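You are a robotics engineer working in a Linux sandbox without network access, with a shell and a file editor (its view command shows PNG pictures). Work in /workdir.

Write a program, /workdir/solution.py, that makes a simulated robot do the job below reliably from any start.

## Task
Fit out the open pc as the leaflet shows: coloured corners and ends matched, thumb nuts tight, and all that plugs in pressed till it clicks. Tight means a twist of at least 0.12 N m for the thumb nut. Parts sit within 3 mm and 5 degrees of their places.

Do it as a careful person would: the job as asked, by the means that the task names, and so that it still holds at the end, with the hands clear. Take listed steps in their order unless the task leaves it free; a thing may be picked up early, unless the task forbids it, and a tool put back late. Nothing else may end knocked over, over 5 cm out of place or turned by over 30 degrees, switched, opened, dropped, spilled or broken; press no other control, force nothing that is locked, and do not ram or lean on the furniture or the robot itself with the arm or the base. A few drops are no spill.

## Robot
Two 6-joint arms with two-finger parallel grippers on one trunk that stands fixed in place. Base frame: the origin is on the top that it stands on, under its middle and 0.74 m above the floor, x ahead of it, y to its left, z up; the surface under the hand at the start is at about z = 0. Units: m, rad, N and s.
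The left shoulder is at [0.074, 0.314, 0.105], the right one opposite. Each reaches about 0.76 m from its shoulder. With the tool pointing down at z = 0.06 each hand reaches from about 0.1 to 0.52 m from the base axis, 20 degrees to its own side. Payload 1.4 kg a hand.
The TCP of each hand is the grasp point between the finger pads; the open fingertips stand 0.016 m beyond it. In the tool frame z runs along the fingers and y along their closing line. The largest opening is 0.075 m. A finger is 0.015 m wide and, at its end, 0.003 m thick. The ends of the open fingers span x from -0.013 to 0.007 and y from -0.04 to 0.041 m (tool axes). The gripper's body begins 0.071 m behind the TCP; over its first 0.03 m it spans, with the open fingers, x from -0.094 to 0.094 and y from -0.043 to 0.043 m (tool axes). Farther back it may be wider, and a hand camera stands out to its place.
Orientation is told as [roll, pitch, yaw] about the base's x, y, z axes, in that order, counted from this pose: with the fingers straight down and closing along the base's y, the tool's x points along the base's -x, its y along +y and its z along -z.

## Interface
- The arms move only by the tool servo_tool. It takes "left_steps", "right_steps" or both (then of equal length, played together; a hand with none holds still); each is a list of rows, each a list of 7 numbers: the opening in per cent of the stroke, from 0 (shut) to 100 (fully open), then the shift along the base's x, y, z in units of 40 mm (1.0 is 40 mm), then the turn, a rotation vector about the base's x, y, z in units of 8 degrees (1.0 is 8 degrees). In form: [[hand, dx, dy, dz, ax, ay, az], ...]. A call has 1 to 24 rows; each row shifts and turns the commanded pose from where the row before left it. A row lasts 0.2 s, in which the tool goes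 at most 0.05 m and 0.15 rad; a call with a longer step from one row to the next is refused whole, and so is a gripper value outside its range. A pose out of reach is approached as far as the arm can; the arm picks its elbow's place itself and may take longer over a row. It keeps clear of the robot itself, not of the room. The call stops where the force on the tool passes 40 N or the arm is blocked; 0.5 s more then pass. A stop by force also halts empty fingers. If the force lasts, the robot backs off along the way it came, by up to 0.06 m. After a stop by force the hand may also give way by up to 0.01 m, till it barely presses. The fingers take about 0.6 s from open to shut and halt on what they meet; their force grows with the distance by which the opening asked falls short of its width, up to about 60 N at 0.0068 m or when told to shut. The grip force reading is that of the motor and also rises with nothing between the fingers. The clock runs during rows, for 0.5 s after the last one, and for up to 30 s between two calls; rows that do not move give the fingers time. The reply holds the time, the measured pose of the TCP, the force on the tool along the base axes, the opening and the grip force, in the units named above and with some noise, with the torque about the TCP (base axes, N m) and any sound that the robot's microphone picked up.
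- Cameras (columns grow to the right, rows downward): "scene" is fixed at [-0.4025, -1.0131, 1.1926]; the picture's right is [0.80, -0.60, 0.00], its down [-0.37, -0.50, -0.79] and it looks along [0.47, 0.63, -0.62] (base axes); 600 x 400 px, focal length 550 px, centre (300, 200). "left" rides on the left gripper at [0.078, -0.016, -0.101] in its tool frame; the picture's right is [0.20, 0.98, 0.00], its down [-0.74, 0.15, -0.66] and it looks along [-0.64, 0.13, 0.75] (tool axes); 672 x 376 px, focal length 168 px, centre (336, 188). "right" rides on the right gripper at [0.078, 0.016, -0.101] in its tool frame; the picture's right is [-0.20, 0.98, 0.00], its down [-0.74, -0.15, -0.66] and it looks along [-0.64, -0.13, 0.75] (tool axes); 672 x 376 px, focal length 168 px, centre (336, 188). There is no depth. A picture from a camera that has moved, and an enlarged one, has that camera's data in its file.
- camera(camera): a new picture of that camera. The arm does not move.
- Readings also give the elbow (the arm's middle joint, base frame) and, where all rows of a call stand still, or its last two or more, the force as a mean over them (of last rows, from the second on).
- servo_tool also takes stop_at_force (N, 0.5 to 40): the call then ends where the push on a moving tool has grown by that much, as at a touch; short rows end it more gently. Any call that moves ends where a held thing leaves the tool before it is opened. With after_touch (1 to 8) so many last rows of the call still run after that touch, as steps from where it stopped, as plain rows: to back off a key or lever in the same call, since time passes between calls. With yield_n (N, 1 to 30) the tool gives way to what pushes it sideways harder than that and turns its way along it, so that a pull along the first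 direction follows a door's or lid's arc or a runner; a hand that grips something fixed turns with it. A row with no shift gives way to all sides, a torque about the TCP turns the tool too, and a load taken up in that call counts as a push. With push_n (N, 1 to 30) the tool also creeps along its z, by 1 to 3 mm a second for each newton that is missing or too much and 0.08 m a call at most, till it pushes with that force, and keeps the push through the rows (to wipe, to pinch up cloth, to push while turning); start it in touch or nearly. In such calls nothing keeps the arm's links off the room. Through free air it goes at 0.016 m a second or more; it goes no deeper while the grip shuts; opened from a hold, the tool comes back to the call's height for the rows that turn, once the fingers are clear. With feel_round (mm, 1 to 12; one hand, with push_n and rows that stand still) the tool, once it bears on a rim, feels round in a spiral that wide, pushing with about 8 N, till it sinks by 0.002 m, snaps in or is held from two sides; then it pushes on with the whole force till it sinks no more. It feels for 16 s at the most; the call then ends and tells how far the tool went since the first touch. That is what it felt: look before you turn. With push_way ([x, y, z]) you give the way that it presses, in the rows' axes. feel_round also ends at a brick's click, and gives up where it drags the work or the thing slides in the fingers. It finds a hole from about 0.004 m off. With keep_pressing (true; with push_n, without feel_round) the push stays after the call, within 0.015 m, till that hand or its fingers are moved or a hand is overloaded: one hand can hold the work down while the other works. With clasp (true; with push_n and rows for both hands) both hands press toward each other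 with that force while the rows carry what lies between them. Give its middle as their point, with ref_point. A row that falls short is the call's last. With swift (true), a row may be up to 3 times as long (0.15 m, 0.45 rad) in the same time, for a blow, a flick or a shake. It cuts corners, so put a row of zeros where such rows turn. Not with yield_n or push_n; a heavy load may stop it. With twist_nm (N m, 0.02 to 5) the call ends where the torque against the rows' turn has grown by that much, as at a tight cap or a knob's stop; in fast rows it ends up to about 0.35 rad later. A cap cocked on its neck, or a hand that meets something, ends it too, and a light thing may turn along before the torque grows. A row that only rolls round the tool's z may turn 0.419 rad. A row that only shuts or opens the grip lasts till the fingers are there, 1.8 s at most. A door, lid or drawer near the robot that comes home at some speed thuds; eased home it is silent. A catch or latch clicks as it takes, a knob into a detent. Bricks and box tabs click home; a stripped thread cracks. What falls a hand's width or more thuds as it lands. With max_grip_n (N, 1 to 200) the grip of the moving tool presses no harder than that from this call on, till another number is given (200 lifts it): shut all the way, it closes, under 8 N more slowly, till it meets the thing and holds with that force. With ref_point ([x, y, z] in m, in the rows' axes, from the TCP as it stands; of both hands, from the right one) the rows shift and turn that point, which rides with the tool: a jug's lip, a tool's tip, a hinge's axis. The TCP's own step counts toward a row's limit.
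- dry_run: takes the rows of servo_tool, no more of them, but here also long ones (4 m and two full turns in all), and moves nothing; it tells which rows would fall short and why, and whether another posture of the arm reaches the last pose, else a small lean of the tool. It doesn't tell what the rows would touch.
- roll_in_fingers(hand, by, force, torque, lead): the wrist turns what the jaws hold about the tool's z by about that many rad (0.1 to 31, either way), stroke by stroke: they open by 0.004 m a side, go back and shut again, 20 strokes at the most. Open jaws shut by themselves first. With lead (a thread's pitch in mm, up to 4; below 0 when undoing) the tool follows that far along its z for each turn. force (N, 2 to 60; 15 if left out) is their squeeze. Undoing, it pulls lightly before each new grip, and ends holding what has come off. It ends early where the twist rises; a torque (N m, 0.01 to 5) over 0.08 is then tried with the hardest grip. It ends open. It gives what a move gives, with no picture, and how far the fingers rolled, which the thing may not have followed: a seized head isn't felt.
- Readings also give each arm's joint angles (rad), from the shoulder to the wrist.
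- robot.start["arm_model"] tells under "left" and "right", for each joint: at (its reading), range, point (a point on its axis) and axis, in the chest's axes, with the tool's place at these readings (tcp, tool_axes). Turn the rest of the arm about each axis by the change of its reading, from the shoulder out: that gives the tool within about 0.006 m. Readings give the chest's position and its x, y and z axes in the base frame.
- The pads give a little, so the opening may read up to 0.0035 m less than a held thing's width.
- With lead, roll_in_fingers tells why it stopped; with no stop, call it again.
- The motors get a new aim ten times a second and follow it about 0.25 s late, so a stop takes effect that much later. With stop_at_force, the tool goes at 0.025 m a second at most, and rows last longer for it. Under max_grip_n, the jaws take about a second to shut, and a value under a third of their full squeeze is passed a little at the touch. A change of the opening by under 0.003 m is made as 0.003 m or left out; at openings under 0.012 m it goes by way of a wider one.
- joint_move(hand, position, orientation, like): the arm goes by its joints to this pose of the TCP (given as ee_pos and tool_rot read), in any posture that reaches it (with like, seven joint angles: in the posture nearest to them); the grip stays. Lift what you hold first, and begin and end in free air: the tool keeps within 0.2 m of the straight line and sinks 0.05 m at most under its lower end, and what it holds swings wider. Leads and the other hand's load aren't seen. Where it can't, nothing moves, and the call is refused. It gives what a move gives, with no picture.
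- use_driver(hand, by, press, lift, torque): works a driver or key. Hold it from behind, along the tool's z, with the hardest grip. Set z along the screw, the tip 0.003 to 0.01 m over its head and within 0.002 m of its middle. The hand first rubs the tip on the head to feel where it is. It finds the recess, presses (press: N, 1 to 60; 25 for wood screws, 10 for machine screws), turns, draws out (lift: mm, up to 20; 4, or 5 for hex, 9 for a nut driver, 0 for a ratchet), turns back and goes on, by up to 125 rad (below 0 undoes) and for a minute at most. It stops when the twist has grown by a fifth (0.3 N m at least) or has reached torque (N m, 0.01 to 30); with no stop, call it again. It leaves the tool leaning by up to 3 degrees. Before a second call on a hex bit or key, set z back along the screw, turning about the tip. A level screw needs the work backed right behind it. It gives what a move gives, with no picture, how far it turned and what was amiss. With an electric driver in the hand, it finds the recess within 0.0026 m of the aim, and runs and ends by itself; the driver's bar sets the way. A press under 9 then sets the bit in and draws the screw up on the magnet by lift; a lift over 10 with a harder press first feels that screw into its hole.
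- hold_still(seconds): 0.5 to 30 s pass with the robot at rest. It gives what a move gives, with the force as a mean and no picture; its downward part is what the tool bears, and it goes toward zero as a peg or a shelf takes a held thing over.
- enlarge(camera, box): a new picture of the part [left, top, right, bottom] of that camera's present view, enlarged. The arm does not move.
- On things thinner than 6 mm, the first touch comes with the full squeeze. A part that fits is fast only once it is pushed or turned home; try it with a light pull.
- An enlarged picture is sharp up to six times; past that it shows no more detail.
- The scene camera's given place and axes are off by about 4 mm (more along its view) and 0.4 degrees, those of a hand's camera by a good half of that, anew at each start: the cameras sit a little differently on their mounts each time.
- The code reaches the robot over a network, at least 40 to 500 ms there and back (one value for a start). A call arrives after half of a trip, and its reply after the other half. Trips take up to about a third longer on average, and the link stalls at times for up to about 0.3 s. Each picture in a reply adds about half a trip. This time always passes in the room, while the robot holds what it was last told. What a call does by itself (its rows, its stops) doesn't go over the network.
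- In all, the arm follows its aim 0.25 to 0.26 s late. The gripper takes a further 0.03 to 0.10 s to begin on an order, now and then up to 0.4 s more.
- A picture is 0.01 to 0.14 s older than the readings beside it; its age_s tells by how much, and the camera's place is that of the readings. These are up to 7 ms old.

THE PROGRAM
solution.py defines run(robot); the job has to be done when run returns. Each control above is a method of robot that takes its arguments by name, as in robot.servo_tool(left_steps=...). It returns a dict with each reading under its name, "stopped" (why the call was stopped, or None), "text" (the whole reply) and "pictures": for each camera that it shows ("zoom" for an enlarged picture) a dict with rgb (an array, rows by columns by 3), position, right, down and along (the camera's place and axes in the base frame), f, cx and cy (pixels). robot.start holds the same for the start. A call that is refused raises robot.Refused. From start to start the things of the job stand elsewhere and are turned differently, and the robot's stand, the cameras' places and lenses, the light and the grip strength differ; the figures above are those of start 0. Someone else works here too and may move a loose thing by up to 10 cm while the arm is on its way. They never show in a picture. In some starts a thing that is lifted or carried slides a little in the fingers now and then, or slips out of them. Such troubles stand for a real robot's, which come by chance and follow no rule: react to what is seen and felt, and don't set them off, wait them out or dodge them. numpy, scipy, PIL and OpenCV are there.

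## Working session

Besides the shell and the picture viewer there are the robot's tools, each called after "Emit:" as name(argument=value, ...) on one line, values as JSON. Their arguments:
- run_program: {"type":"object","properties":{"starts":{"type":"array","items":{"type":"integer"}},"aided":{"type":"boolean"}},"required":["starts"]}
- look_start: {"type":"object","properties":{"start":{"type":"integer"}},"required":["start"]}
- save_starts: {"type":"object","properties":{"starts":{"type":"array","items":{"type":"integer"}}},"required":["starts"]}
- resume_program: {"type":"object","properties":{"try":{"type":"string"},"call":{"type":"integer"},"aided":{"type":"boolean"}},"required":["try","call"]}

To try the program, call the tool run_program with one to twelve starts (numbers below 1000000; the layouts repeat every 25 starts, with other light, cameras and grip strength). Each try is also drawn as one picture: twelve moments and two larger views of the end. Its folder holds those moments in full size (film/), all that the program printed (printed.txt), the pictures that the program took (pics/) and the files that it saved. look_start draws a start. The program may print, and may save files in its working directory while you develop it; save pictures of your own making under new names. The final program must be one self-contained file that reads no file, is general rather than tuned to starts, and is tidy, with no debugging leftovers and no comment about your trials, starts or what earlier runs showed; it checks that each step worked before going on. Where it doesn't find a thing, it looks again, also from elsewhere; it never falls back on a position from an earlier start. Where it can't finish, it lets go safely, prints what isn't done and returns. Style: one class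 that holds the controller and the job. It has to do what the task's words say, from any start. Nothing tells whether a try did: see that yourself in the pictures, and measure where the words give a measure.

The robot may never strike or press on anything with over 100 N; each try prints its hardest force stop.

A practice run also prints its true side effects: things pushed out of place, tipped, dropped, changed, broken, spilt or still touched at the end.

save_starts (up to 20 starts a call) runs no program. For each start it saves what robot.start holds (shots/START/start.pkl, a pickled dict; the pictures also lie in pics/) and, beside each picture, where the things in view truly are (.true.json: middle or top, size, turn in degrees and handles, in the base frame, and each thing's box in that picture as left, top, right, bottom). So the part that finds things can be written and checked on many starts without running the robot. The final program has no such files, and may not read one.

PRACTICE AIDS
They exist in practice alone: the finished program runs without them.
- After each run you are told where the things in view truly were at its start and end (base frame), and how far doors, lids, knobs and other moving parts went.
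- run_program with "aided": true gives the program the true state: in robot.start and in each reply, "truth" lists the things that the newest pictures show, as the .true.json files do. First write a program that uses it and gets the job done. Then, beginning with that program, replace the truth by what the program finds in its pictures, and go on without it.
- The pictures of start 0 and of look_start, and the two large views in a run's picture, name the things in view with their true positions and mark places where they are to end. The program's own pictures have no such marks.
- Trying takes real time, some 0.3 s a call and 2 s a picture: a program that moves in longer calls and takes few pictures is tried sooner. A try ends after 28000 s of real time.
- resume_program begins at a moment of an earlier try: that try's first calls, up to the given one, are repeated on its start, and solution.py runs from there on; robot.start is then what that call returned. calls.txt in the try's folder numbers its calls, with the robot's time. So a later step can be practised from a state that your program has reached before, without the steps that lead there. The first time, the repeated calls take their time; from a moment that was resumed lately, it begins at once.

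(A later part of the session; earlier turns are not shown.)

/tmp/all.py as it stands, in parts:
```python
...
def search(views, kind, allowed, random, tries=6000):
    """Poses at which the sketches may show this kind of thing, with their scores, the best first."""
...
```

```bash
cd /workdir && sed -n 120,297p runs/058_start72/log.txt | grep -v "^\[[0-9]*\] *press \|register\|laid" | cut -c1-150
```

```text
[212] seated thumb nut  views 2 found 0.51 [ 0.1  0.7  0.4 -0.6  0.1  4.6]
== 2.2 thumb nut
[212] plan thumb nut holds [2, 2] ends [0.4 1.9] cost 4.9 left insert
[212] plan thumb nut holds [0, 6] ends [0.4 1.9] cost 7.0 right hand_over
[217] inspect thumb nut found 0.54 merit 0.37 [-0.2 -1.2 -0.1 -3.5 -1.2  1.3] at [523.5  32.1   9. ] rivals 0.06
[217] plan thumb nut holds [2, 5] ends [0.4 1.9] cost 2.9 left insert
[217] plan thumb nut holds [0, 6] ends [0.4 1.9] cost 7.0 right hand_over
[220] inspect thumb nut found 0.57 merit 0.40 [ 0.  -1.1 -0.4  4.   0.  -0.3] at [523.5  32.    9.4] rivals 0.14
[229]    gauge -0.00 -8.5
[229] load thumb nut views 1 found 0.04 width 9.6 [ 0.  -0.8  0.   0.2  0.2  0.2]
[232]    gauge 0.71 1.5
[232] load thumb nut views 2 found 0.12 width 9.6 [-0.  -1.3 -0.   2.1 -0.1 -0.1]
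[232] plan thumb nut holds [1] ends [0.4 1.9] cost 1.8 left insert
[239]    gauge 0.87 1.0
[239] load thumb nut views 2 found 0.10 width 9.6 [-0.  -1.  -0.   1.4 -0.3 -0.1]
[246]    gauge 0.71 2.2
[246] load thumb nut views 2 found 0.12 width 9.6 [-0.  -0.7 -0.   1.5 -0.4 -1.8]
[246] shown thumb nut  found 0.38 choice 0 1.00 0.25 0.66 0.24 0.56 0.30 0.52 0.27
[246] plan thumb nut holds [1] ends [0.4 1.9] cost 1.6 left insert
[254]    gauge 0.84 2.2
[254] load thumb nut views 2 found 0.24 width 9.6 [-0.  -1.3 -0.   1.2  0.  -2.2]
[260]    gauge 0.81 -0.5
[260] load thumb nut views 2 found 0.36 width 9.6 [-0.  -5.3 -0.  -1.4 -0.6 -1.5]
[268] touch aimed [0. 0.] 
[268]   seen [ 2.4  1.  -0.  -5.3 12.5 14.8] height 15.0 F [ 0.6 -5.5 11.1] 
[269] PC MOVED [ 0.   0.   0.6 -6.3 -1.3  0. ]
[270]    gauge 0.79 1.2
[270] load thumb nut views 2 found 0.37 width 9.6 [ 0.  -0.9  0.   0.5  0.1 -1.5]
[270]   seen [ 2.9  2.1 -0.4 -6.9 17.6 19.7] height 20.1 F [ 0.6 -5.5 11.1] 
[273] PC MOVED [ 0.   0.  -0.4  5.   0.8  0. ]
[274]    gauge 0.87 -2.0
[274] load thumb nut views 2 found 0.39 width 9.6 [-0.  -0.4 -0.  -1.3 -0.2  1.6]
Trying again: the thumb nut does not go home.
[276] anchored [ 0.   0.  -0.   0.1 -0.1  0. ] F [1.8 0.2 0.2]
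[280] anchored [ 0.1 -0.1  0.  -0.8  0.2 -0.6] F [ 3.1  2.2 -0.7]
[280] plan thumb nut holds [1] ends [0.5 1.9] cost 7.6 left hand_over
[286]    gauge 0.83 0.8
[286] load thumb nut views 2 found 0.50 width 9.6 [ 0.   0.4  0.   0.4  0.4 -0.7]
[289] offer found 0.43 [-0.4 -0.3  0.3  6.  -1.6  1.2]
[292] offer found 0.41 [-0.1 -0.1  0.1  0.8 -0.2 -0.3]
[301]    gauge 0.74 0.5
[301] load thumb nut views 1 found 0.46 width 15.4 [-0.  -0.5  0.  -0.6  0.8 -0. ]
[301] plan thumb nut holds [1] ends [0.4 2. ] cost 2.0 right insert
[307]    gauge 0.84 -0.2
[307] load thumb nut views 2 found 0.51 width 15.4 [-0.   2.1  0.  -1.6 -0.4  4.3]
[307] plan thumb nut holds [1] ends [0.5 2.2] cost 11.7 right hand_over
[316]    gauge 0.75 0.0
[316] load thumb nut views 2 found 0.52 width 15.4 [-0.  -2.2  0.   0.7 -0.1 -0.5]
[319] offer found 0.38 [ 0.4 -0.1  0.1 -0.3 -1.2 -4.3]
[322] offer found 0.38 [-0.1 -0.1  0.1 -0.4 -0.2  0.7]
[330]    gauge -0.00 -8.5
[330] load thumb nut views 1 found 0.19 width 9.4 [ 0.  -0.7  0.   0.1 -0.6  0. ]
[333]    gauge -0.00 -8.5
[333] load thumb nut views 2 found 0.16 width 9.4 [-0.  -0.1  0.   0.  -0.   0. ]
[333] plan thumb nut holds [1] ends [0.4 2.2] cost 6.7 left hand_over
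[340]    gauge -0.00 -8.5
[340] load thumb nut views 2 found 0.17 width 9.1 [-0.   0.1  0.  -0.   0.  -0. ]
[345]    gauge 0.00 2.0
[345] load thumb nut views 2 found 0.20 width 9.1 [-0.  -0.8 -0.  -1.6  0.3 -0.5]
[345] shown thumb nut  found 0.34 choice 0 1.00 0.36 0.44 0.14 0.15 0.11 0.07
[345] plan thumb nut holds [1] ends [0.4 1.9] cost 6.3 left hand_over
[352]    gauge 0.05 6.5
[352] load thumb nut views 2 found 0.21 width 9.1 [-0.  -0.7  0.   0.4 -0.1  0.1]
[355] offer found 0.58 [-0.6 -0.5 -0.3 -2.6  2.8 -0.6]
[360] offer found 0.56 [-0.4 -0.3 -0.2  0.8  0.2 -0.2]
[368]    gauge 0.79 -1.0
[368] load thumb nut views 1 found 0.33 width 15.6 [ 0.   1.5 -0.   1.4  0.1 -0.2]
[368] plan thumb nut holds [1] ends [0.5 1.9] cost 2.3 right insert
[376]    gauge 0.76 0.8
[376] load thumb nut views 2 found 0.50 width 15.6 [-0.   4.3  0.  -0.7  0.1 -0.3]
[376] plan thumb nut holds [1] ends [0.5 2. ] cost 11.5 right hand_over
[384]    gauge 0.77 0.2
[384] load thumb nut views 2 found 0.60 width 15.6 [ 0.  -2.1 -0.  -0.2  0.  -0.1]
[389] offer found 0.38 [ 0.4 -0.  -0.4 -2.2 -4.7 -4.3]
[392] offer found 0.43 [ 0.2  0.1 -0.   2.1  0.1 -1.5]
[400]    gauge -0.00 -8.5
[400] load thumb nut views 1 found 0.20 width 9.1 [ 0.  -0.4  0.   0.3 -0.7  0.1]
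[403]    gauge -0.00 -8.5
[403] load thumb nut views 2 found 0.16 width 9.1 [ 0. -0.  0.  0. -0.  0.]
[403] plan thumb nut holds [1] ends [0.4 2. ] cost 6.5 left hand_over
[410]    gauge -0.00 -8.5
[410] load thumb nut views 2 found 0.15 width 9.1 [ 0.  -0.1  0.   0.   0.1  0. ]
[415]    gauge -0.00 -4.0
[415] load thumb nut views 2 found 0.19 width 9.1 [ 0.  0.  0. -0.  0. -0.]
[415] shown thumb nut  found 0.19 choice 0 1.00 0.35 0.43 0.17 0.16 0.14 0.27
[421]    gauge -0.00 -8.5
[421] load thumb nut views 1 found 0.41 width 9.1 [-0.  -0.1 -0.   0.   0.   0. ]
Trying again: the thumb nut could not be made out in the fingers.
[431] anchored [-0.   0.   0.1 -0.3  0.2 -0.1] F [-0.9  0.5  0.1]
[435] anchored [0. 0. 0. 0. 0. 0.] F [-0.9 -0.5  0.4]
[450] look_for thumb nut 4 [203.7  -3.6  38. ] up [ 0. -0. -1.] merit 0.40
[450] plan thumb nut holds [24, 24] ends [0.5 2.2] cost 5.7 right hand_over
[450] plan thumb nut holds [0, 6] ends [0.5 2.3] cost 7.2 right hand_over
[454] inspect thumb nut found 0.52 merit 0.31 [-0.3  0.2  1.3  0.1  1.3 -2.2] at [203.   -2.6  40.2] rivals 1.00
[462]    gauge -0.00 -8.5
[462] load thumb nut views 1 found 0.34 width 9.8 [-0.  -0.7 -0.   0.4  0.8  0. ]
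[462] plan thumb nut holds [1] ends [0.7 2.2] cost 5.7 right hand_over
[468]    gauge -0.00 -8.5
[468] load thumb nut views 2 found 0.28 width 10.1 [-0.  -0.2 -0.  -0.   0.1 -0. ]
[471] offer found 0.41 [-0.   0.  -0.6  0.8  0.7  2.1]
[474] offer found 0.41 [ 0.  -0.2 -0.4  0.5  0.6 -0. ]
[482]    gauge -0.00 -8.5
[482] load thumb nut views 1 found 0.31 width 15.4 [ 0.   0.   0.   0.1 -0.1  0. ]
[482] plan thumb nut holds [1] ends [0.7 2.2] cost 1.0 left insert
[489]    gauge 0.71 -0.8
[489] load thumb nut views 2 found 0.38 width 15.4 [ 0.  -0.4  0.  -0.4  0.   0.7]
[492]    gauge 0.63 0.2
[492] load thumb nut views 2 found 0.36 width 15.4 [ 0.  -0.1  0.   0.2 -0.  -0.2]
[505] touch aimed [0. 0.] 
[505]   seen [-0.4  0.4  0.  -1.4 -0.9  9.8] height 9.8 F [ 0.6 -0.9  6. ] rim
[507]    gauge 0.67 1.2
[507] load thumb nut views 2 found 0.39 width 15.4 [ 0.  -0.5 -0.   0.8 -0.2 -1.1]
[507]   seen [-0.7  0.8  0.2 -1.5 -0.8 10. ] height 10.1 F [ 0.6 -0.9  6. ] rim
[509] STOPPED stopped in row 2 (left hand): it sank and bears again, or is held from two sides; the commanded pose is now the measured one
[510] anchored [-0.  -0.   0.  -0.2  0.1  0.1] F [-0.2 -0.1  0.1]
[510] felt F [-0.2 -0.1  0.1] {'stopped': 'stopped in row 2 (left hand): it sank and bears again, or is held from two sides; the commanded pose is now
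[512]    gauge 0.57 -1.0
[512] load thumb nut views 2 found 0.40 width 15.4 [ 0.   1.1  0.  -0.8  0.1  0.9]
[512]   seen [-0.7  0.2 -0.   0.3 -0.4  4.9] height 4.9 F [-0.2 -0.1  0.1] in
[513] pressed 8 F [ 3.7 -0.7  8.8] silent
[518] seated thumb nut  views 2 found 0.52 [-0.1  0.1 -0.   0.4 -0.1  4.7]
== 2.3 thumb nut
[518] plan thumb nut holds [0, 6] ends [0.4 0.8] cost 7.0 right hand_over
[524] inspect thumb nut found 0.51 merit 0.38 [ 5.7  0.6 -0.3 -0.5  2.9 -0.4] at [ 424.9 -233.8    5.9] rivals 0.17
FAILED thumb nut Budget('calls')
```

```bash
cd /workdir && for f in runs/058_start*/log.txt; do python3 - $f <<'E'
import sys,re
L=open(sys.argv[1]).read().split('\n')
for i,l in enumerate(L):
    if 'felt F' in l:
        prev=[x for x in L[:i] if '  seen' in x][-1]; nxt=[x for x in L[i:] if '  seen' in x][:1]
        went=re.search(r"first touch': (\[.*?\])",l)
        print(sys.argv[1][-10:-8],l[:6],'SANK' if 'sank' in l else 'none',went and went.group(1),'|',prev[13:60],'|',nxt and nxt[0][13:])
E
done; grep -h "seated thumb" runs/058_start*/log.txt | cut -c1-110 | awk '{print}' | head -60 | tail -50 | cut -d' ' -f5- | paste - - | cut -c1-190
```

```text
66 [206]  none [0.0006, 0.0, -0.0007] | [-0.3 -0.1  0.  -0.3 -1.7 10.2] height 10.2 F [ | [-1.  -1.5  0.  -1.3 -1.9 10.9] height 11.1 F [-0.2  0.6 -0.1] rim
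68 [163]  none [0.0, 0.0001, -0.0004] | [-0.4  0.6 -0.7  1.5  0.1 11.4] height 11.4 F [ | [-0.  -0.3 -1.6  0.5 -0.3  5.1] height 5.2 F [-2.3 -0.1 -1.4] in
69 [416]  SANK [-0.0004, -0.0017, -0.0059] | [-0.1  0.3 -0.  -0.1 -1.2  9.4] height 9.4 F [  | [ 0.1 -0.6  0.2 -0.5  0.3  4. ] height 4.1 F [0.  0.1 0.4] in
72 [510]  SANK [-0.0002, 0.0015, -0.0059] | [-0.7  0.8  0.2 -1.5 -0.8 10. ] height 10.1 F [ | [-0.7  0.2 -0.   0.3 -0.4  4.9] height 4.9 F [-0.2 -0.1  0.1] in
73 [248]  none [0.0008, -0.0006, -0.0007] | [-0.4 -0.8 -0.1  1.8  0.1 12. ] height 12.1 F [ | [ 0.6  1.5 -1.2  3.   2.8 11.9] height 12.1 F [ 2.1 -4.8  1.5] 
73 [471]  none [0.0001, 0.0004, 0.0] | [ 0.7 -0.4 -0.  -1.6  1.5 10.2] height 10.2 F [ | [ 1.6 -0.7 -1.2 -2.7  1.7  9.6] height 9.7 F [ 4.5 -3.6  1.5] 
73 [490]  none [-0.0001, 0.0, -0.0009] | [ 0.2  0.  -0.2  0.6 -0.7  9.9] height 9.9 F [  | [ 0.1 -1.5 -1.  -0.5 -0.1  3.4] height 3.5 F [-1.5  1.3 -2.1] in
77 [351]  none [0.0008, -0.0002, -0.0001] | [ 0.4  1.3 -0.1 -1.2  0.8 10.3] height 10.4 F [ | [-0.2  2.2 -0.1 -2.1 -0.  10.3] height 10.5 F [ 1.3 -0.9  0.7] rim
77 [371]  none [0.0005, -0.0002, -0.0001] | [ 0.5  1.3 -0.1 -2.  -1.2  9.5] height 9.7 F [  | [ 0.4  0.  -0.8 -0.4 -0.4 10.5] height 10.6 F [ 1.4 -1.8  1.3] rim
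80 [250]  SANK [0.0019, -0.0004, -0.0059] | [-0.7 -2.6 -0.6  0.7  0.3 10.6] height 10.9 F [ | [-1.1 -0.3 -1.1  0.  -1.5  6.1] height 6.2 F [ 0.2 -1.6 -0.6] in
80 [422]  none [0.0005, 0.0002, -0.0002] | [-0.3 -0.   0.1  0.1 -1.   9.5] height 9.6 F [0 | [-0.4 -0.3  0.2 -1.   0.4  9.2] height 9.3 F [-5.2 -6.5 -2.1] rim
80 [448]  none [0.0002, 0.0007, -0.0003] | [-0.1  0.  -0.1 -0.7 -0.9  9.6] height 9.7 F [- | [ 0.6 -0.3 -0.1 -1.5 -1.1  9.7] height 9.8 F [1.9 2.  0.7] rim
 views 2 found 0.46 [-0.7  0.3 -0.3  0.  -0.3  4.8]	 views 2 found 0.38 [-0.4  0.   0.2 -0.   0.8 -0.5]
 views 2 found 0.38 [0.3 0.3 0.  0.1 0.2 4.6]	 views 2 found 0.47 [ 0.1 -0.3 -0.   0.1 -0.2 -0.1]
 views 2 found 0.38 [-0.1  0.5 -0.2 -0.2  0.4  4.9]	 views 2 found 0.42 [ 0.  -0.6 -0.1  0.1  0.2 -0.1]
 views 2 found 0.37 [-0.7 -0.3 -0.3  0.4 -0.7  5. ]	 views 2 found 0.51 [-0.8 -0.4 -0.  -0.2 -0.1  4.7]
 views 2 found 0.47 [-0.8  0.4 -0.4  0.2 -0.2  4.4]	 views 2 found 0.57 [-0.4  0.6 -0.2  0.1 -0.   4.4]
 views 2 found 0.40 [-1.   0.   0.   0.1  0.   4.3]	 views 2 found 0.49 [ 0.3  0.9 -0.4 -0.6  0.4  4.7]
 views 2 found 0.51 [ 0.1  0.2  0.  -0.3 -0.   4.3]	 views 2 found 0.45 [ 0.1 -0.7 -0.4  0.2  0.3  4.3]
 views 2 found 0.36 [ 0.3 -0.7  0.1 -0.4 -1.1  5.2]	 views 2 found 0.45 [-0.2  0.3  0.4 -0.2  0.3  4.6]
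 views 2 found 0.35 [ 0.3 -0.4  0.4  0.2 -0.1  4.5]	 views 2 found 0.51 [ 0.2  0.6 -0.1 -0.5 -0.   4.6]
 views 2 found 0.48 [-0.1  0.4  0.2 -0.4  0.1  4.6]	 views 2 found 0.55 [ 0.1  1.1 -0.3 -0.3  1.3  4.1]
 views 2 found 0.46 [-0.1  0.3  0.3  0.1  0.   4.6]	 views 2 found 0.51 [ 0.1  0.7  0.4 -0.6  0.1  4.6]
 views 2 found 0.52 [-0.1  0.1 -0.   0.4 -0.1  4.7]	 views 2 found 0.55 [-0.1  0.5 -0.  -0.5 -0.   4.6]
 views 2 found 0.55 [ 0.4  0.1 -0.1  0.2  0.4  4.6]	 views 2 found 0.50 [ 0.6  0.1 -0.3 -0.4  0.3  4.5]
 views 2 found 0.55 [ 0.   0.5 -0.2  0.   0.1  4.2]	 views 2 found 0.47 [ 0.4 -0.6  0.1  0.1  0.1  4.6]
 views 2 found 0.46 [ 0.2 -0.3 -0.1  0.   0.1  0.2]	 views 2 found 0.39 [ 0.6 -0.3 -0.3  0.5 -0.   4.7]
 views 2 found 0.59 [ 0.9 -0.4 -0.   0.2 -0.1 -0.1]	 views 2 found 0.43 [-0.7 -0.2  0.3  0.5 -0.7  3.8]
 views 2 found 0.43 [-0.1  0.1  0.   0.1  0.2 -0.3]	 views 2 found 0.46 [ 0.4 -0.1 -0.2  0.  -0.4  4.6]
 views 2 found 0.38 [ 0.8 -0.2  0.3  0.1  0.   4.5]	 views 2 found 0.48 [ 0.   0.1 -0.1  0.  -0.3  4.4]
 views 2 found 0.53 [-0.6  0.5  0.4  0.3  0.1  4.7]	 views 2 found 0.48 [ 0.2  0.2 -0.1 -0.3  0.2  4.6]
 views 2 found 0.41 [ 0.3  0.3 -0.2 -0.4 -0.4  4.7]	 views 2 found 0.46 [ 0.6 -0.6 -0.   0.7  0.4  4.3]
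 views 2 found 0.37 [ 0.  -0.1 -0.3  0.1 -0.4  4.4]	 views 2 found 0.50 [ 0.3 -0.  -0.   0.1 -0.1  4.4]
 views 2 found 0.55 [ 0.   0.9  0.4 -0.   0.2  4.4]	 views 2 found 0.42 [-0.6  1.5 -0.3 -0.8 -0.2  4.1]
 views 2 found 0.44 [-0.2  0.6 -0.1 -0.3  0.   4.6]	 views 2 found 0.51 [ 0.   0.2 -0.5  0.  -0.1  4.5]
 views 2 found 0.49 [-0.1  0.7  0.   0.1  0.   4.7]	
```

```bash
cd /workdir && sed -n '/== 2.2/,$p' runs/058_start79/log.txt | grep -v "^\[[0-9]*\] *press \|register\|gauge" | cut -c1-150 | head -90
```

```text
== 2.2 thumb nut
[292] plan thumb nut holds [0, 6] ends [0.4 2. ] cost 3.6 right insert
[292] plan thumb nut holds [5, 6] ends [0.4 2. ] cost 6.9 right hand_over
[299] inspect thumb nut found 0.58 merit 0.36 [ 0.8 -0.4  0.2  2.2 -1.3 -3. ] at [ 182.1 -239.8    2.8] rivals 0.39
[309] load thumb nut views 1 found 0.53 width 15.3 [ 0.   1.  -0.  -0.9 -0.2 -0. ]
[309] plan thumb nut holds [1] ends [0.4 2. ] cost 3.2 right insert
[318] load thumb nut views 2 found 0.43 width 15.3 [-0.   3.1  0.  -0.4  0.4  0.5]
[318] plan thumb nut holds [1] ends [0.4 2. ] cost 11.5 right hand_over
[328] load thumb nut views 2 found 0.52 width 15.3 [ 0.  -2.6  0.   1.2  0.1 -2.6]
[331] offer found 0.31 [-0.5  0.3 -0.1 -2.   1.  -2.6]
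[334] offer found 0.31 [-0.1  0.1 -0.  -0.3 -0.1 -0.5]
[342] load thumb nut views 1 found 0.17 width 9.7 [-0.   0.5 -0.  -1.9  0.2 -0.5]
[345] load thumb nut views 2 found 0.12 width 9.7 [ 0.   0.2  0.  -0.1 -0.1 -0. ]
[345] plan thumb nut holds [1] ends [0.4 2. ] cost 6.5 left hand_over
[352] load thumb nut views 2 found 0.29 width 9.7 [ 0.  -1.5  0.   2.3 -0.7  0.6]
[355] offer found 0.61 [ 0.7  0.4 -0.2 -2.8 -2.4  3.4]
[360] offer found 0.63 [ 0.5 -0.3 -0.1  0.4 -0.6  1.1]
[369] load thumb nut views 1 found 0.64 width 15.3 [-0.  -0.1  0.   0.   0.3 -0.1]
[369] plan thumb nut holds [1] ends [0.4 2. ] cost 2.0 right insert
[376] load thumb nut views 2 found 0.33 width 15.3 [-0.   2.9  0.  -1.4 -0.1  1.8]
[376] plan thumb nut holds [1] ends [0.4 2. ] cost 11.5 right hand_over
[386] load thumb nut views 2 found 0.48 width 15.3 [-0.  -2.   0.   0.9  0.  -0.3]
[389] offer found 0.38 [ 0.3 -0.1  0.2 -2.5  0.1 -4.7]
[392] offer found 0.36 [-0.2  0.1  0.2 -0.   0.7 -0.8]
[400] load thumb nut views 1 found 0.03 width 9.7 [-0.  -0.2 -0.   0.1  0.1  0. ]
[403] load thumb nut views 2 found 0.05 width 9.7 [-0.  -0.7 -0.  -0.7  0.2 -0.2]
[403] plan thumb nut holds [1] ends [0.4 2. ] cost 6.5 left hand_over
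[410] load thumb nut views 2 found 0.06 width 9.7 [-0.  -0.7 -0.   0.3  0.1  0.1]
[415] load thumb nut views 2 found 0.10 width 9.7 [-0.  -0.6 -0.  -0.8  0.3 -0.2]
[415] shown thumb nut  found 0.21 choice 0 1.00 0.19 0.84 0.18 0.24 0.07 0.28
[415] plan thumb nut holds [1] ends [0.4 2. ] cost 6.5 left hand_over
[422] load thumb nut views 2 found 0.17 width 9.7 [-0.  -0.3 -0.   0.1 -0.1  0. ]
[425] offer found 0.56 [-0.  -0.5 -0.1 -3.6 -1.8  0.9]
[429] offer found 0.56 [ 0.  -0.1 -0.  -0.4 -0.3 -0.8]
[438] load thumb nut views 1 found 0.19 width 15.5 [-0.   0.1  0.  -4.7  0.1 -3.3]
[442] load thumb nut views 2 found 0.18 width 15.5 [-0.  -0.1  0.   0.7  0.1 -0.9]
[442] plan thumb nut holds [1] ends [0.4 2. ] cost 11.5 right hand_over
[450] load thumb nut views 2 found 0.47 width 15.5 [ 0.  -0.7  0.   0.6  0.1 -2.6]
[453] offer found 0.42 [-0.   1.1  0.2  1.7  2.2 -1.5]
[456] offer found 0.39 [ 0.3  0.1  0.2 -0.4  0.4 -1.5]
[464] load thumb nut views 1 found 0.29 width 9.7 [-0.   1.3 -0.  -1.  -0.4 -0.5]
[464] plan thumb nut holds [1] ends [0.4 2. ] cost 6.5 left hand_over
[471] load thumb nut views 2 found 0.34 width 9.7 [-0.  -0.2 -0.  -0.1 -0.1 -0. ]
[476] load thumb nut views 2 found 0.29 width 9.7 [-0.   0.9 -0.   0.1 -0.   0. ]
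[476] shown thumb nut  found 0.36 choice 0 1.00 0.32 0.33 0.18 0.22 0.09 0.22
[476] plan thumb nut holds [1] ends [0.4 2. ] cost 6.5 left hand_over
[484] load thumb nut views 2 found 0.34 width 9.7 [ 0.  -0.3  0.  -0.4  0.8 -0.3]
[487] offer found 0.45 [-0.1 -0.4 -0.1 -3.5  2.4 -0.3]
[490] offer found 0.48 [-0.3 -0.4  0.2 -0.7 -1.2  1.5]
[500] load thumb nut views 1 found 0.25 width 15.5 [ 0.   0.4 -0.   0.1 -0.7  0.7]
[500] plan thumb nut holds [1] ends [0.4 2. ] cost 2.3 right insert
[508] load thumb nut views 2 found 0.41 width 15.5 [-0.   1.8  0.   0.5  0.6 -1.3]
[511] load thumb nut views 2 found 0.39 width 15.5 [-0.  -2.5  0.   1.2  0.2 -2.4]
FAILED thumb nut Budget('calls')
[535] load thumb nut views 1 found 0.49 width 15.5 [-0.   0.3  0.  -0.5 -0.   0.2]
[551] anchored [-0.  -0.   0.1 -0.  -0.1 -0.1] F [0.1 0.2 0.6]
[553] anchored [-0.  -0.  -0.  -0.1  0.1  0.1] F [ 0.   0.  -0.6]
[557] anchored [0. 0. 0. 0. 0. 0.] F [-0.1  0.9  0.4]
[559] anchored [0. 0. 0. 0. 0. 0.] F [ 0.3 -0.3  0.1]
audit pct 50 90 99 [ 2.6  6.1 20.6  0.4  0.8  4.5]
RESULT 0.0:105 1.0:46 2.0:75 2.1:58 2.2:CAP calls 559 time 1126 cpu 63
```

```bash
cd /workdir && sed -n 1,175p src/j_plan.py | cut -c1-190
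```

```text
    # ------------------------------------------------------------ choosing grips

    def rate(self, arm, tools, widths, openings, rise):
        """What it costs to have the hand at each of these poses, to work its fingers there and to lift it from there."""
        joints = self.solve(arm, tools)
        ease = np.minimum(self.reach(arm, joints), self.reach(arm, self.solve(arm, shifted(tools, rise * UP))))
        chosen = np.nonzero((ease > 0.03) & (tools[:, Z, Z] < -0.5) & (np.abs(tools[:, Z, Y]) < 0.8))[0]
        other, hand = self.other(arm), hand_skin(arm.side)
        parked = Record(**{**vars(other), "joints": self.parking(other), "load": None})
        costs, ends = np.full(len(tools), np.inf), hand.points[:, Z] > 0
        for batch in np.array_split(chosen, len(chosen) // 100 + 1) if len(chosen) else []:
            across = np.linspace(widths[batch] + 4 * MM, openings[batch], 4, endpoint=False)[..., None, None]
            tips = apply(tools[batch], hand.points[ends] + hand.opens[ends] * across)
            room = np.minimum(self.room(arm, joints[batch], openings[batch], None, parked),
                              room_over(self.levels, tips, 2.5).min((0, 2)) + 0.5 * MM)
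            costs[batch] = np.where(room > 0.5 * MM, 4 * MM / (np.abs(room) + MM) + 0.04 / ease[batch], np.inf)
        return costs + self.distrust(arm, joints)

    def distrust(self, arm, joints):
        """What it costs to come near postures in which something went wrong; it also makes the plans vary."""
        near = [3 * np.exp(-(length(joints - tried) / 0.4) ** 2) for who, tried in filter(None, self.setbacks) if who is arm]
        return sum(near) + 0.5 * len(self.setbacks) * self.random.random(len(joints))

    def rate_picks(self, arm, kind, frames, grips):
        """What it costs to pick a part up or set it down, for each of its poses and each grip."""
        tools = frames[:, None] @ grips.pose
        lever = length((apply(tools, PAD) - apply(frames, kind.shape.middle)[:, None])[..., :2])
        costs = self.rate(arm, tools.reshape(-1, 4, 4), *np.tile([grips.width, grips.opening], len(frames)), 0.5 * HOVER)
        return costs.reshape(lever.shape) + grips.cost + (lever / 0.06) ** 2 + 2 * (1 + tools[..., Z, Z])

    def rate_seats(self, arm, kind, frames, grips):
        """What it costs to press a part home, for each of its poses there and each grip."""
        tools = (frames[:, None] @ grips.pose).reshape(-1, 4, 4)
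        costs = self.rate(arm, tools, *np.tile([grips.width, grips.opening], len(frames)), kind.entry + 0.012)
        lead = deflection(arm.side, self.solve(arm, tools), -kind.force * UP)
        costs += (30 if math.isinf(kind.snug) else 80) * np.maximum((lead / MOST_LEAD).max(1) - 0.85, 0)
        costs += (2 + kind.force / 6) * (1 + tools[:, Z, Z])
        lever = length(apply(grips.pose, PAD)[:, :2])
        askew = (lever / (0.012 + 0.25 * kind.shape.high[:2].max())) ** 2 * (0.25 + kind.force / 48)
        jams = 0.13 / kind.entry * (kind.clicks & (lever > 0.026))
        return costs.reshape(len(frames), -1) + grips.cost + askew + jams

    def raised(self, frame, grips):
        """The grips for a part that lies in this pose, raised where the fingertips would meet what is under it."""
        tips = apply(frame @ grips.pose, fingertips(grips.opening))
        rise = np.clip(1.2 * MM - room_over(self.levels, tips - 0.01 * UP).min(1) - 0.01, 0, 3 * MM)
        grips = grips.copy()
        grips.pose = grips.approach = shifted(grips.pose, rise[:, None] * frame[Z, :3])
        grips.cost += rise / (2 * MM)
        return grips

    def picks(self, arm, part, askew):
        """A part's grips with what it costs to pick it up in each.

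        If need be the fingers close askew and wider, and so turn the part into the grip."""
        grips = self.raised(part.pose, part.kind.grips)
        grips.cost = self.rate_picks(arm, part.kind, part.pose[None], grips)[0]
        upper = np.nonzero((part.pose @ grips.pose)[:, Z, Z] < -0.3)[0]
        if askew and len(upper):
            index = self.random.choice(upper, 12000)
            steps = self.random.uniform(-1, 1, (len(index), 6)) * [25 * DEG, 4 * DEG, 30 * DEG, 3 * MM, 2 * MM, 0]
            steps *= self.random.random((len(index), 1)) ** 0.5
            trials = part.kind.grips[index]
            trials.pose = nudged(trials.pose @ pose(position=PAD), steps) @ pose(position=-PAD)
            trials.cost += 2 + (length(steps[:, :3]) / (14 * DEG)) ** 2
            near = np.nonzero(self.reach(arm, self.solve(arm, part.pose @ trials.pose)) > 0.03)[0][:2500]
            index, trials = index[near], self.raised(part.pose, trials[near])
            points = apply(inverse(trials.pose), part.kind.skin)
            for _ in range(5):
                tight = room_to_hand(points, trials.opening[:, None]).min(1, initial=1) < 2 * MM
                trials.opening = np.minimum(trials.opening + 4 * MM * tight, STROKE)
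            index, trials = index[~tight], self.raised(part.pose, trials[~tight])
            costs = self.rate_picks(arm, part.kind, part.pose[None], trials)[0]
            for k in cheapest(costs):
                if costs[k] < grips.cost[index[k]]:
                    grips[index[k]] = (*grips[index[k]].item()[:2], costs[k], trials.pose[k], trials.opening[k])
        return grips

    def seat_poses(self, kind, seat):
        return self.pc.pose @ pose(position=seat) @ kind.turns

    def plan(self, part, seat, askew=False):
        """The cheapest way to bring a part to its seat: its cost, the first arm and grip, and what follows."""
        kind, count = part.kind, len(part.kind.turns)
        self.chart(part)
        seats = self.seat_poses(kind, seat)
        best, holds, ends = Record(cost=np.inf), {}, {}
        for arm in self.arms:
            ends[arm.name] = np.tile(self.rate_seats(arm, kind, seats, kind.grips[:len(kind.grips) // count]).min(0), count)
            if arm.load:
                grips = grip_of(arm.load)
                costs = self.rate_seats(arm, kind, seats, grips).min(0)
            elif self.other(arm).load:
                continue
            else:
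                grips = self.picks(arm, part, askew)
                costs = grips.cost + ends[arm.name]
            if costs.min() < best.cost:
                best = Record(cost=costs.min(), arm=arm, grip=grips[costs.argmin()], then=functools.partial(self.insert, arm, seat))
            holds[arm.name] = grips[varied(grips, grips.cost, 24)]
        for planner in (self.plan_relay, self.plan_handovers):
            best = planner(kind, holds, ends, best)
        trace('plan', kind.name, 'holds', [len(h) for h in holds.values()], 'ends', np.array([e.min() for e in ends.values()]), 'cost %.1f' % best.cost, *([best.arm.name, best.then.func.__na
        if best.cost > 15 and not askew and not any(arm.load for arm in self.arms):
            return self.plan(part, seat, True)
        return best

    def easier_places(self, part):
        """Shifts by which a part can slide over the table, and what it then costs to pick it up."""
        shape = part.shape
        ways = (self.pc.pose[:3, :3] @ spin(Z, np.arange(0, 360, 2.5) * DEG))[..., X]
        shifts = ways[:, None] * np.r_[0:0.06:0.005, 0.06:0.28:0.01][:, None]
        core = apply(part.pose, np.clip(shape.skin, *np.sort([shape.low + 5 * MM, shape.high - 5 * MM], 0)))
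        solid = cv2.morphologyEx(self.ground, cv2.MORPH_OPEN, np.ones((7, 7)))
        room = room_over(relief(self.scene([part]), solid), core + shifts[..., None, :], 9)
        free = np.minimum.accumulate((room < 0).sum(-1) <= (room[0, 0] < 0).sum(), 1) & (length(shifts) > 0.015)
        shifts, costs = shifts[free], 10 * length(shifts[free]) + 2 - 80 * np.clip(room[free], 0, 0.025).mean(-1)
        kept = thin_out(pose(position=shifts), costs, np.zeros((1, 3)), 30, 0.025)
        flat = bedded(part.kind, part.pose, 45 * DEG)
        frames, grips = shifted(flat, shifts[kept]), self.raised(flat, part.kind.grips)
        picks = [self.rate_picks(arm, part.kind, frames, grips) for arm in self.arms] if len(kept) else np.zeros((2, 0, 4))
        remote = lambda frames: np.min([length(frames[..., :3, 3] - shoulder(side)) for side in (1, -1)], 0)
        nearer = np.where(remote(frames) < remote(part.pose) - 0.02, 40 * remote(frames), np.inf) if remote(part.pose) > 0.55 else np.inf
        picks = np.sort(np.hstack(picks))[:, :4]
        return shifts[kept], costs[kept] + np.minimum(np.minimum(picks, picks[:, :1] + 4).mean(1), nearer)

    def plan_shove(self, part):
        """The cheapest way to slide a part, under the shut fingertips or before them, to where it is easy to pick up."""
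        self.chart(part)
        middle, points = apply(part.pose, part.shape.middle), apply(part.pose, part.shape.skin)
        foot = middle * [1, 1, 0]
        top = foot - room_over(relief([(part.shape, part.pose)], 0 * self.ground), foot) * UP
        shifts, onward = self.easier_places(part)
        onward += 2 * REGRIP
        turns = axes_from(self.random.normal([0, 0, -1], [0.8, 0.8, 0], (20000, 3)), self.random.normal(size=(20000, 3)))
        turns = turns[(turns[:, Z] @ (hand_skin(1).points[::5] - TIP * UP).T).min(1) > -0.008]
        best = Record(cost=np.inf)
        for k, arm in itertools.product(cheapest(onward)[:12], self.arms):
            way = unit(shifts[k])
            behind = ((middle - points) @ way)[np.abs(np.cross(way, points - middle)[:, Z]) < 0.012].max(initial=0)
            rolls = part.kind.round and abs(way @ part.pose[:3, Z]) < 0.95
            rear = foot + (points[:, Z].min() + 5 * MM) * UP - (behind + 0.011) * way
            for tip, shift in [(rear, shifts[k] + 6 * MM * way), (top, shifts[k])][:(2 - rolls) * (onward[k] + 2 < best.cost)]:
                tools = pose(turns, tip - TIP * turns[..., Z])
                tools = tools[self.reach(arm, self.solve(arm, tools)) > 0.03][:800]
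                tools = tools[(tip is top) | (room_to_hand(apply(inverse(tools), points), 0).min(1) > 3 * MM)]
                costs = 2 * (1 + tools[:, Z, Z]) + onward[k] + (tip is top)
                for share in (0, 1, 0.33, 0.67):
                    left = np.isfinite(costs)
                    if left.any():
                        costs[left] += self.rate(arm, shifted(tools[left], share * shift), *np.zeros((2, left.sum())), 0.01) / 4
                if costs.min(initial=np.inf) < best.cost:
                    best = Record(cost=costs.min(), arm=arm, tool=tools[costs.argmin()], shift=shift)
        trace('shove', part.kind.name, 'cost %.1f' % best.cost, *([best.arm.name, 'tip', apply(best.tool, TIP * UP) / MM, 'tilt %.0f' % (math.acos(-best.tool[Z, Z]) / DEG), best.shift / MM] 
        return best

    def plan_hold(self, arm, point):
        """The tool's pose, close over the bare board or floor near a point, from which a shut hand can hold the PC down."""
        count, other = 30000, self.other(arm)
        spots = self.random.normal(point * [1, 1, 0], [0.05, 0.05, 0], (count, 3))
        heights = -room_over(self.levels, spots[:, None] + np.c_[7 * MM * np.array(SIGNS), np.zeros(4)])
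        turns = axes_from(self.random.normal([0, 0, -1], [0.6, 0.6, 0], (count, 3)), self.random.normal(size=(count, 3)))
        tools = pose(turns, spots + (heights[:, :1] + 0.018) * UP - TIP * turns[..., Z])
        tools = tools[self.in_pc(spots) & (heights.max(1) < 0.014) & (np.ptp(heights, axis=1) < MM)]
        tools = tools[self.reach(arm, self.solve(arm, tools)) > 0.08][:1500]
        joints = self.solve(arm, tools)
        rising = self.displaced(other, self.tool(other), np.outer([0, HOVER, 2 * HOVER], UP))
        room = np.min([self.room(arm, joints, 0, None, Record(**{**vars(other), "joints": row})) for row in rising], 0)
        way_out = self.room(arm, self.solve(arm, shifted(tools, HOVER * (UP - tools[:, :3, Z]))), 0, None, other)
        strain = (np.abs(deflection(arm.side, joints, -HOLD * UP)) / MOST_LEAD).max(1)
        costs = length((tools[:, :3, 3] - point)[:, :2]) / 0.02 + 30 * np.maximum(strain - 0.8, 0)
        costs -= 100 * (room + np.minimum(way_out, 0.04))
        for tool in tools[cheapest(np.where(room > 7 * MM, costs, np.inf))[:24:3]]:
            if self.route(arm, self.displaced(arm, tool, self.headroom(arm, tool)[None])[0]):
```

```bash
cd /workdir && ls runs/058_start79/state* runs/058_start72/state* | cut -c1-80; sed -n 176,253p src/j_plan.py | cut -c1-170; grep -n "thumb nut" -A14 src/c_models.py | cut -c1-170 | head -40; cat dev/all.py | cut -c1-200
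```

```text
runs/058_start72/state_0052_after_0_0.pkl
runs/058_start72/state_0098_after_1_0.pkl
runs/058_start72/state_0142_after_2_0.pkl
runs/058_start72/state_0212_after_2_1.pkl
runs/058_start72/state_0274_trouble.pkl
runs/058_start72/state_0429_trouble.pkl
runs/058_start72/state_0450_look.pkl
runs/058_start72/state_0518_after_2_2.pkl
runs/058_start72/state_0535_after_2_3.pkl
runs/058_start79/state_0113_after_0_0.pkl
runs/058_start79/state_0159_after_1_0.pkl
runs/058_start79/state_0234_after_2_0.pkl
runs/058_start79/state_0292_after_2_1.pkl
runs/058_start79/state_0555_after_2_2.pkl
                return tool
        raise Trouble(f"there is no way to it for the {arm.name} hand")

    def free_spots(self, radius, count, least=5 * MM):
        """Places where the table is bare within this radius, the handiest for both arms first."""
        places = np.array([(x, y, 0) for x in np.arange(0.1, 0.5, 0.015) for y in np.arange(-0.5, 0.5, 0.015)])
        disc = np.array([spin(Z, angle)[:, X] * r for angle in np.arange(0, 6.28, 0.3) for r in np.arange(0, radius, 0.006)])
        room = room_over(self.levels, places[:, None] + disc + 2 * MM * UP, 20).min(1)
        awkward = np.max([length(places - shoulder(side)) for side in (1, -1)], 0) - 4 * room + (room < 5 * MM)
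        spots = []
        for place in places[np.argsort(awkward)][room[np.argsort(awkward)] > least]:
            if len(spots) < count and all(length(place - spot) > 0.04 for spot in spots):
                spots.append(place)
        return np.reshape(spots, (-1, 3))

    def plan_relay(self, kind, holds, ends, best):
        """The best plan, or a cheaper one in which the part is set down on the table and taken up anew."""
        if not kind.stands or best.cost < 2 + REGRIP:
            return best
        places = self.free_spots(length(kind.shape.high[:2]) + 0.006, 6)
        spots = pose(spin(Z, np.arange(12) * 30 * DEG), places[:, None]).reshape(-1, 4, 4)
        onward = np.full(len(spots), np.inf)
        for arm in self.arms if len(spots) else []:
            chosen = varied(kind.grips, ends[arm.name][:len(kind.grips) // len(kind.turns)], 8)
            if len(chosen):
                costs = self.rate_picks(arm, kind, spots, self.raised(spots[0], kind.grips[chosen])) + ends[arm.name][chosen]
                onward = np.minimum(onward, costs.min(1))
        for arm in self.arms if len(spots) else []:
            grips = holds.get(arm.name, [])[:12]
            if len(grips):
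                costs = self.rate_picks(arm, kind, spots, grips) + onward[:, None] + REGRIP
                spot, k = np.unravel_index(costs.argmin(), costs.shape)
                if costs.min() < best.cost:
                    best = Record(cost=costs.min(), arm=arm, grip=grips[k], then=functools.partial(self.set_down, arm, spots[spot]))
        return best

    def plan_handovers(self, kind, holds, ends, best):
        """The best plan, or a cheaper one in which the hands pass the part to each other once or more."""
        least = min(grips.cost.min(initial=np.inf) for grips in holds.values())
        awkward = kind.grips.cost + (length(apply(kind.grips.pose, PAD) - kind.shape.middle) / 0.06) ** 2
        for passes in range(3):
            onward = {}
            for giver in self.arms:
                ahead = ends[self.other(giver).name]
                chosen = varied(kind.grips, np.where(least + REGRIP + ahead < best.cost, ahead, np.inf), 60)
                grips, own = kind.grips[chosen], holds.get(giver.name, kind.grips[:0])
                costs = own.cost[:, None] + passing_costs(own, grips) + ahead[chosen]
                for i, j in zip(*np.unravel_index(cheapest(costs.ravel())[:12], costs.shape)) if costs.size else []:
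                    joints = self.meeting(giver, kind, own[i], grips[j]) if costs[i, j] < best.cost else None
                    if joints is not None:
                        best = Record(cost=costs[i, j], arm=giver, grip=own[i],
                                      then=functools.partial(self.hand_over, giver, joints, grips[j]))
                onward[giver.name] = grips, ahead[chosen]
            if passes == 2 or best.cost < least + (passes + 2) * REGRIP + 2:
                break
            between = self.random.permutation(len(kind.grips))[:300]
            ends = {name: np.full(len(kind.grips), np.inf) for name in ends}
            for name, (grips, ahead) in onward.items():
                costs = passing_costs(kind.grips[between], grips[:24]) + ahead[:24]
                ends[name][between] = awkward[between] + costs.min(1, initial=np.inf)
        return best

    def meeting(self, giver, kind, held, grip):
        """The giver's joint angles at which the other hand can come to this grip, or None."""
        taker = self.other(giver)
        tools = meeting_poses(giver.side)
        theirs = tools @ inverse(held.pose) @ grip.pose
        gives, takes = (self.solve(arm, np.stack([own, own @ BACK], 1)) for arm, own in ((giver, tools), (taker, theirs)))
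        ease = np.minimum(self.reach(giver, gives), self.reach(taker, takes)).min(1)
        doubts = self.distrust(giver, gives[:, 0]) + self.distrust(taker, takes[:, 1])
        load = Record(part=kind, pose=inverse(held.pose))
        for k in cheapest(np.where(ease > 0.08, 0.6 * tools[:, Z, 3] - np.minimum(ease, 0.3) + 0.05 * doubts, np.inf))[:80]:
            if self.room(giver, gives[k], held.width, load).min() > 0.025 < self.room(taker, takes[k], grip.width).min():
                posed = lambda arm, joints, width: Record(**{**vars(arm), "joints": joints, "load": None, "width": width})
                if min(self.room(giver, gives[k], held.width, None, posed(taker, takes[k, 0], grip.width)).min(),
                       self.room(taker, takes[k], grip.width, None, posed(giver, gives[k, 0], held.width)).min()) > 2 * MM:
                    return gives[k, 0]
        return None
183:        kind("thumb nut", nut_shape(), ["yellow"], [(*stud, 29.8) for stud in STUDS],
184-             [site(0, 0, 32, Y, 16.6, 4.5), site(0, 0, 8, Y, 10.8, 3.5), site(0, 0, 14, Y, 10.8, 3.5)],
185-             entry=10.5, symmetry=8, doubles=(2,), heights=(0, 0, 8), rests=(83.6,), force=2, proud=4.2),
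186-        kind("red cooler fan", cooler_fan_shape(), ["red"], [(*SOCKET, 51.6)],
187-             [site(0, 0, 8, Y, 56, 4), site(-19, 0, 8, Y, 56, 4, 1), site(19, 0, 8, Y, 56, 4, 1), site(21, 21, 7.5, Z, 15, 6, 2)],
188-             entry=7, symmetry=4, stands=True, base="large heat sink", force=FIRM, clicks=True),
189-        kind("small heat sink", small_sink_shape(), ["blue"], [(-78.2, -33.9, 13)],
190-             [site(0, 0, 13, axis, 30, 5) for axis in (X, Y)] + [site(x, 0, 15, Y, 30, 4, 1) for x in (-9, 9)]
191-             + [site(0, y, 15, X, 30, 4, 1) for y in (-9, 9)] + [site(0, 0, 10, Z, 20, 4, 2)],
192-             entry=5.2, symmetry=2, doubles=(1,), stands=True, force=FIRM, clicks=True),
193-        kind("case fan", case_fan_shape(), ["black"], [(50.1, 122.8, 12)],
194-             [site(0, 0, 44, X, 56, 8)] + [site(x, 0, 47, Y, 15, 9) for x in (0, 20)] + [site(20, 0, 14, Y, 15, 6)]
195-             + [site(0, 0, z, X, 56, 4, 0.5) for z in (10, 28, 46)] + [site(x, 0, 28, Z, 56, 4, 0.5) for x in (0, 18)],
196-             entry=16, symmetry=2, heights=(8,), force=12),
197-        kind("memory module", memory_shape(), ["red"], [(22.05, y, 13.5) for y in (-20.5, -46.4)],
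import glob,sys,pickle,json,os,time
exec(compile(''.join(open(f).read() for f in sorted(glob.glob(os.environ.get('SRC','/workdir/src')+'/*.py')))+open('/workdir/exp/dev.py').read(),'/tmp/all.py','exec'))
open('/tmp/all.py','w').write(''.join(open(f).read() for f in sorted(glob.glob(os.environ.get('SRC','/workdir/src')+'/*.py')))+open('/workdir/exp/dev.py').read())
class Dummy: start=None; Refused=Exception
def load(pattern): return restore(Dummy(),sorted(glob.glob('/workdir/runs/'+pattern))[-1])
def draw(view,scene,most=3000,im=None,gamma=0.7,spacing=3,col=(255,0,255)):
    im=(255*(view.rgb/255.)**gamma).astype(np.uint8) if im is None else im
    for p in outline(view,[(s,inverse(view.pose)@f) for s,f in scene],most,spacing).pixels: im[int(p[1]),int(p[0])]=col
    return im
def grid(ims,cols=3,name='/tmp/b.png',sc=1):
    ims=list(ims)
    while len(ims)%cols: ims.append(0*ims[0])
    im=np.vstack([np.hstack(ims[i:i+cols]) for i in range(0,len(ims),cols)])
    cv2.imwrite(name,(im if sc==1 else cv2.resize(im,None,fx=sc,fy=sc,interpolation=cv2.INTER_AREA))[...,::-1])
def truth(start):
    T=[]
    for f in glob.glob(f'/workdir/shots/{start%25}/pics/*.true.json'):
        T+=[t for t in json.load(open(f))['things'] if not any(u['name']==t['name'] and u['centre']==t['centre'] for u in T)]
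    return T
def check(a,start):
    T=truth(start); out=[]; P=[t for t in a.things if t.kind and t.pose is not None]
    A=[];B=[]
    for t in P:
        c=[u['centre'] for u in T if u['name'].endswith(t.kind.name)]; m=apply(t.pose,t.shape.middle)
        if c and length(np.array(c)-m).min()<.05: A.append(m); B.append(c[length(np.array(c)-m).argmin()])
    A=np.array(A);B=np.array(B); s=least_squares(lambda x:(apply(pose(spin(Z,x[0]),[x[1],x[2],0]),A)-B).ravel(),[0,0,0],loss='soft_l1',f_scale=.003).x; W=pose(spin(Z,s[0]),[s[1],s[2],0])
    for t in a.things:
        if not t.kind: out.append('leaf%s'%np.round((inverse(a.pc.pose)@t.pose)[:2,3]*1e3)); continue
        if t.pose is None: out.append(t.kind.name[:4]+' NONE'); continue
        c=[u['centre'] for u in T if u['name'].endswith(t.kind.name)]; m=apply(W@t.pose,t.shape.middle); e=length(np.array(c)-m).min()*1e3 if c else 999
        if 'holder' in t.kind.name: out.append('%s %d'%(t.kind.name[:4],math.atan2(t.pose[1,0],t.pose[0,0])/DEG)); continue
        if e>7 or t.seen.merit<.15: out.append('%s %.2f %s'%(t.kind.name[:4],t.seen.merit,'%.0f'%e if e<30 else np.round(m*1e3)))
    print(start,' | '.join(out))
def shots(run,lo=0,hi=1e9,name=None):
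    f=open(sorted(glob.glob('/workdir/runs/'+run))[-1]+'/views.pk','rb')
    while True:
        try: d=pickle.load(f)
        except EOFError: return
        if d['n']>hi: return
        if d['n']>=lo and (name is None or d['name']==name): yield d
_ST={}
def unshot(run,d):
    """views, shape name, frame and others of a kept shot"""
    if run not in _ST: _ST[run]=load('*_'+run.split('_')[1]+'/state_*stock.pkl')
    a=CUR[0]=_ST[run]
    for arm,s in zip(a.arms,d['arms']): arm.__dict__.update(s)
    S={'pc':a.pc.shape,'leaflet':leaflet_shape(),**{k.name:k.shape for k in a.kinds+_HK}}
    V=[]
    for v in d['views']:
        v=Record(**v); v.arm=a.arms[v.arm=='right']; v.rgb=cv2.imdecode(v.rgb,1); v.own=a.robot_scene(v.arm,v.tool); V.append(v)
    if len(V)>1: V[1].own[1]=(V[1].own[1][0],V[0].tool)
    return V,[(S[n],f) for n,f in d['others'] if n in S]
_HK=holder_kinds()
```

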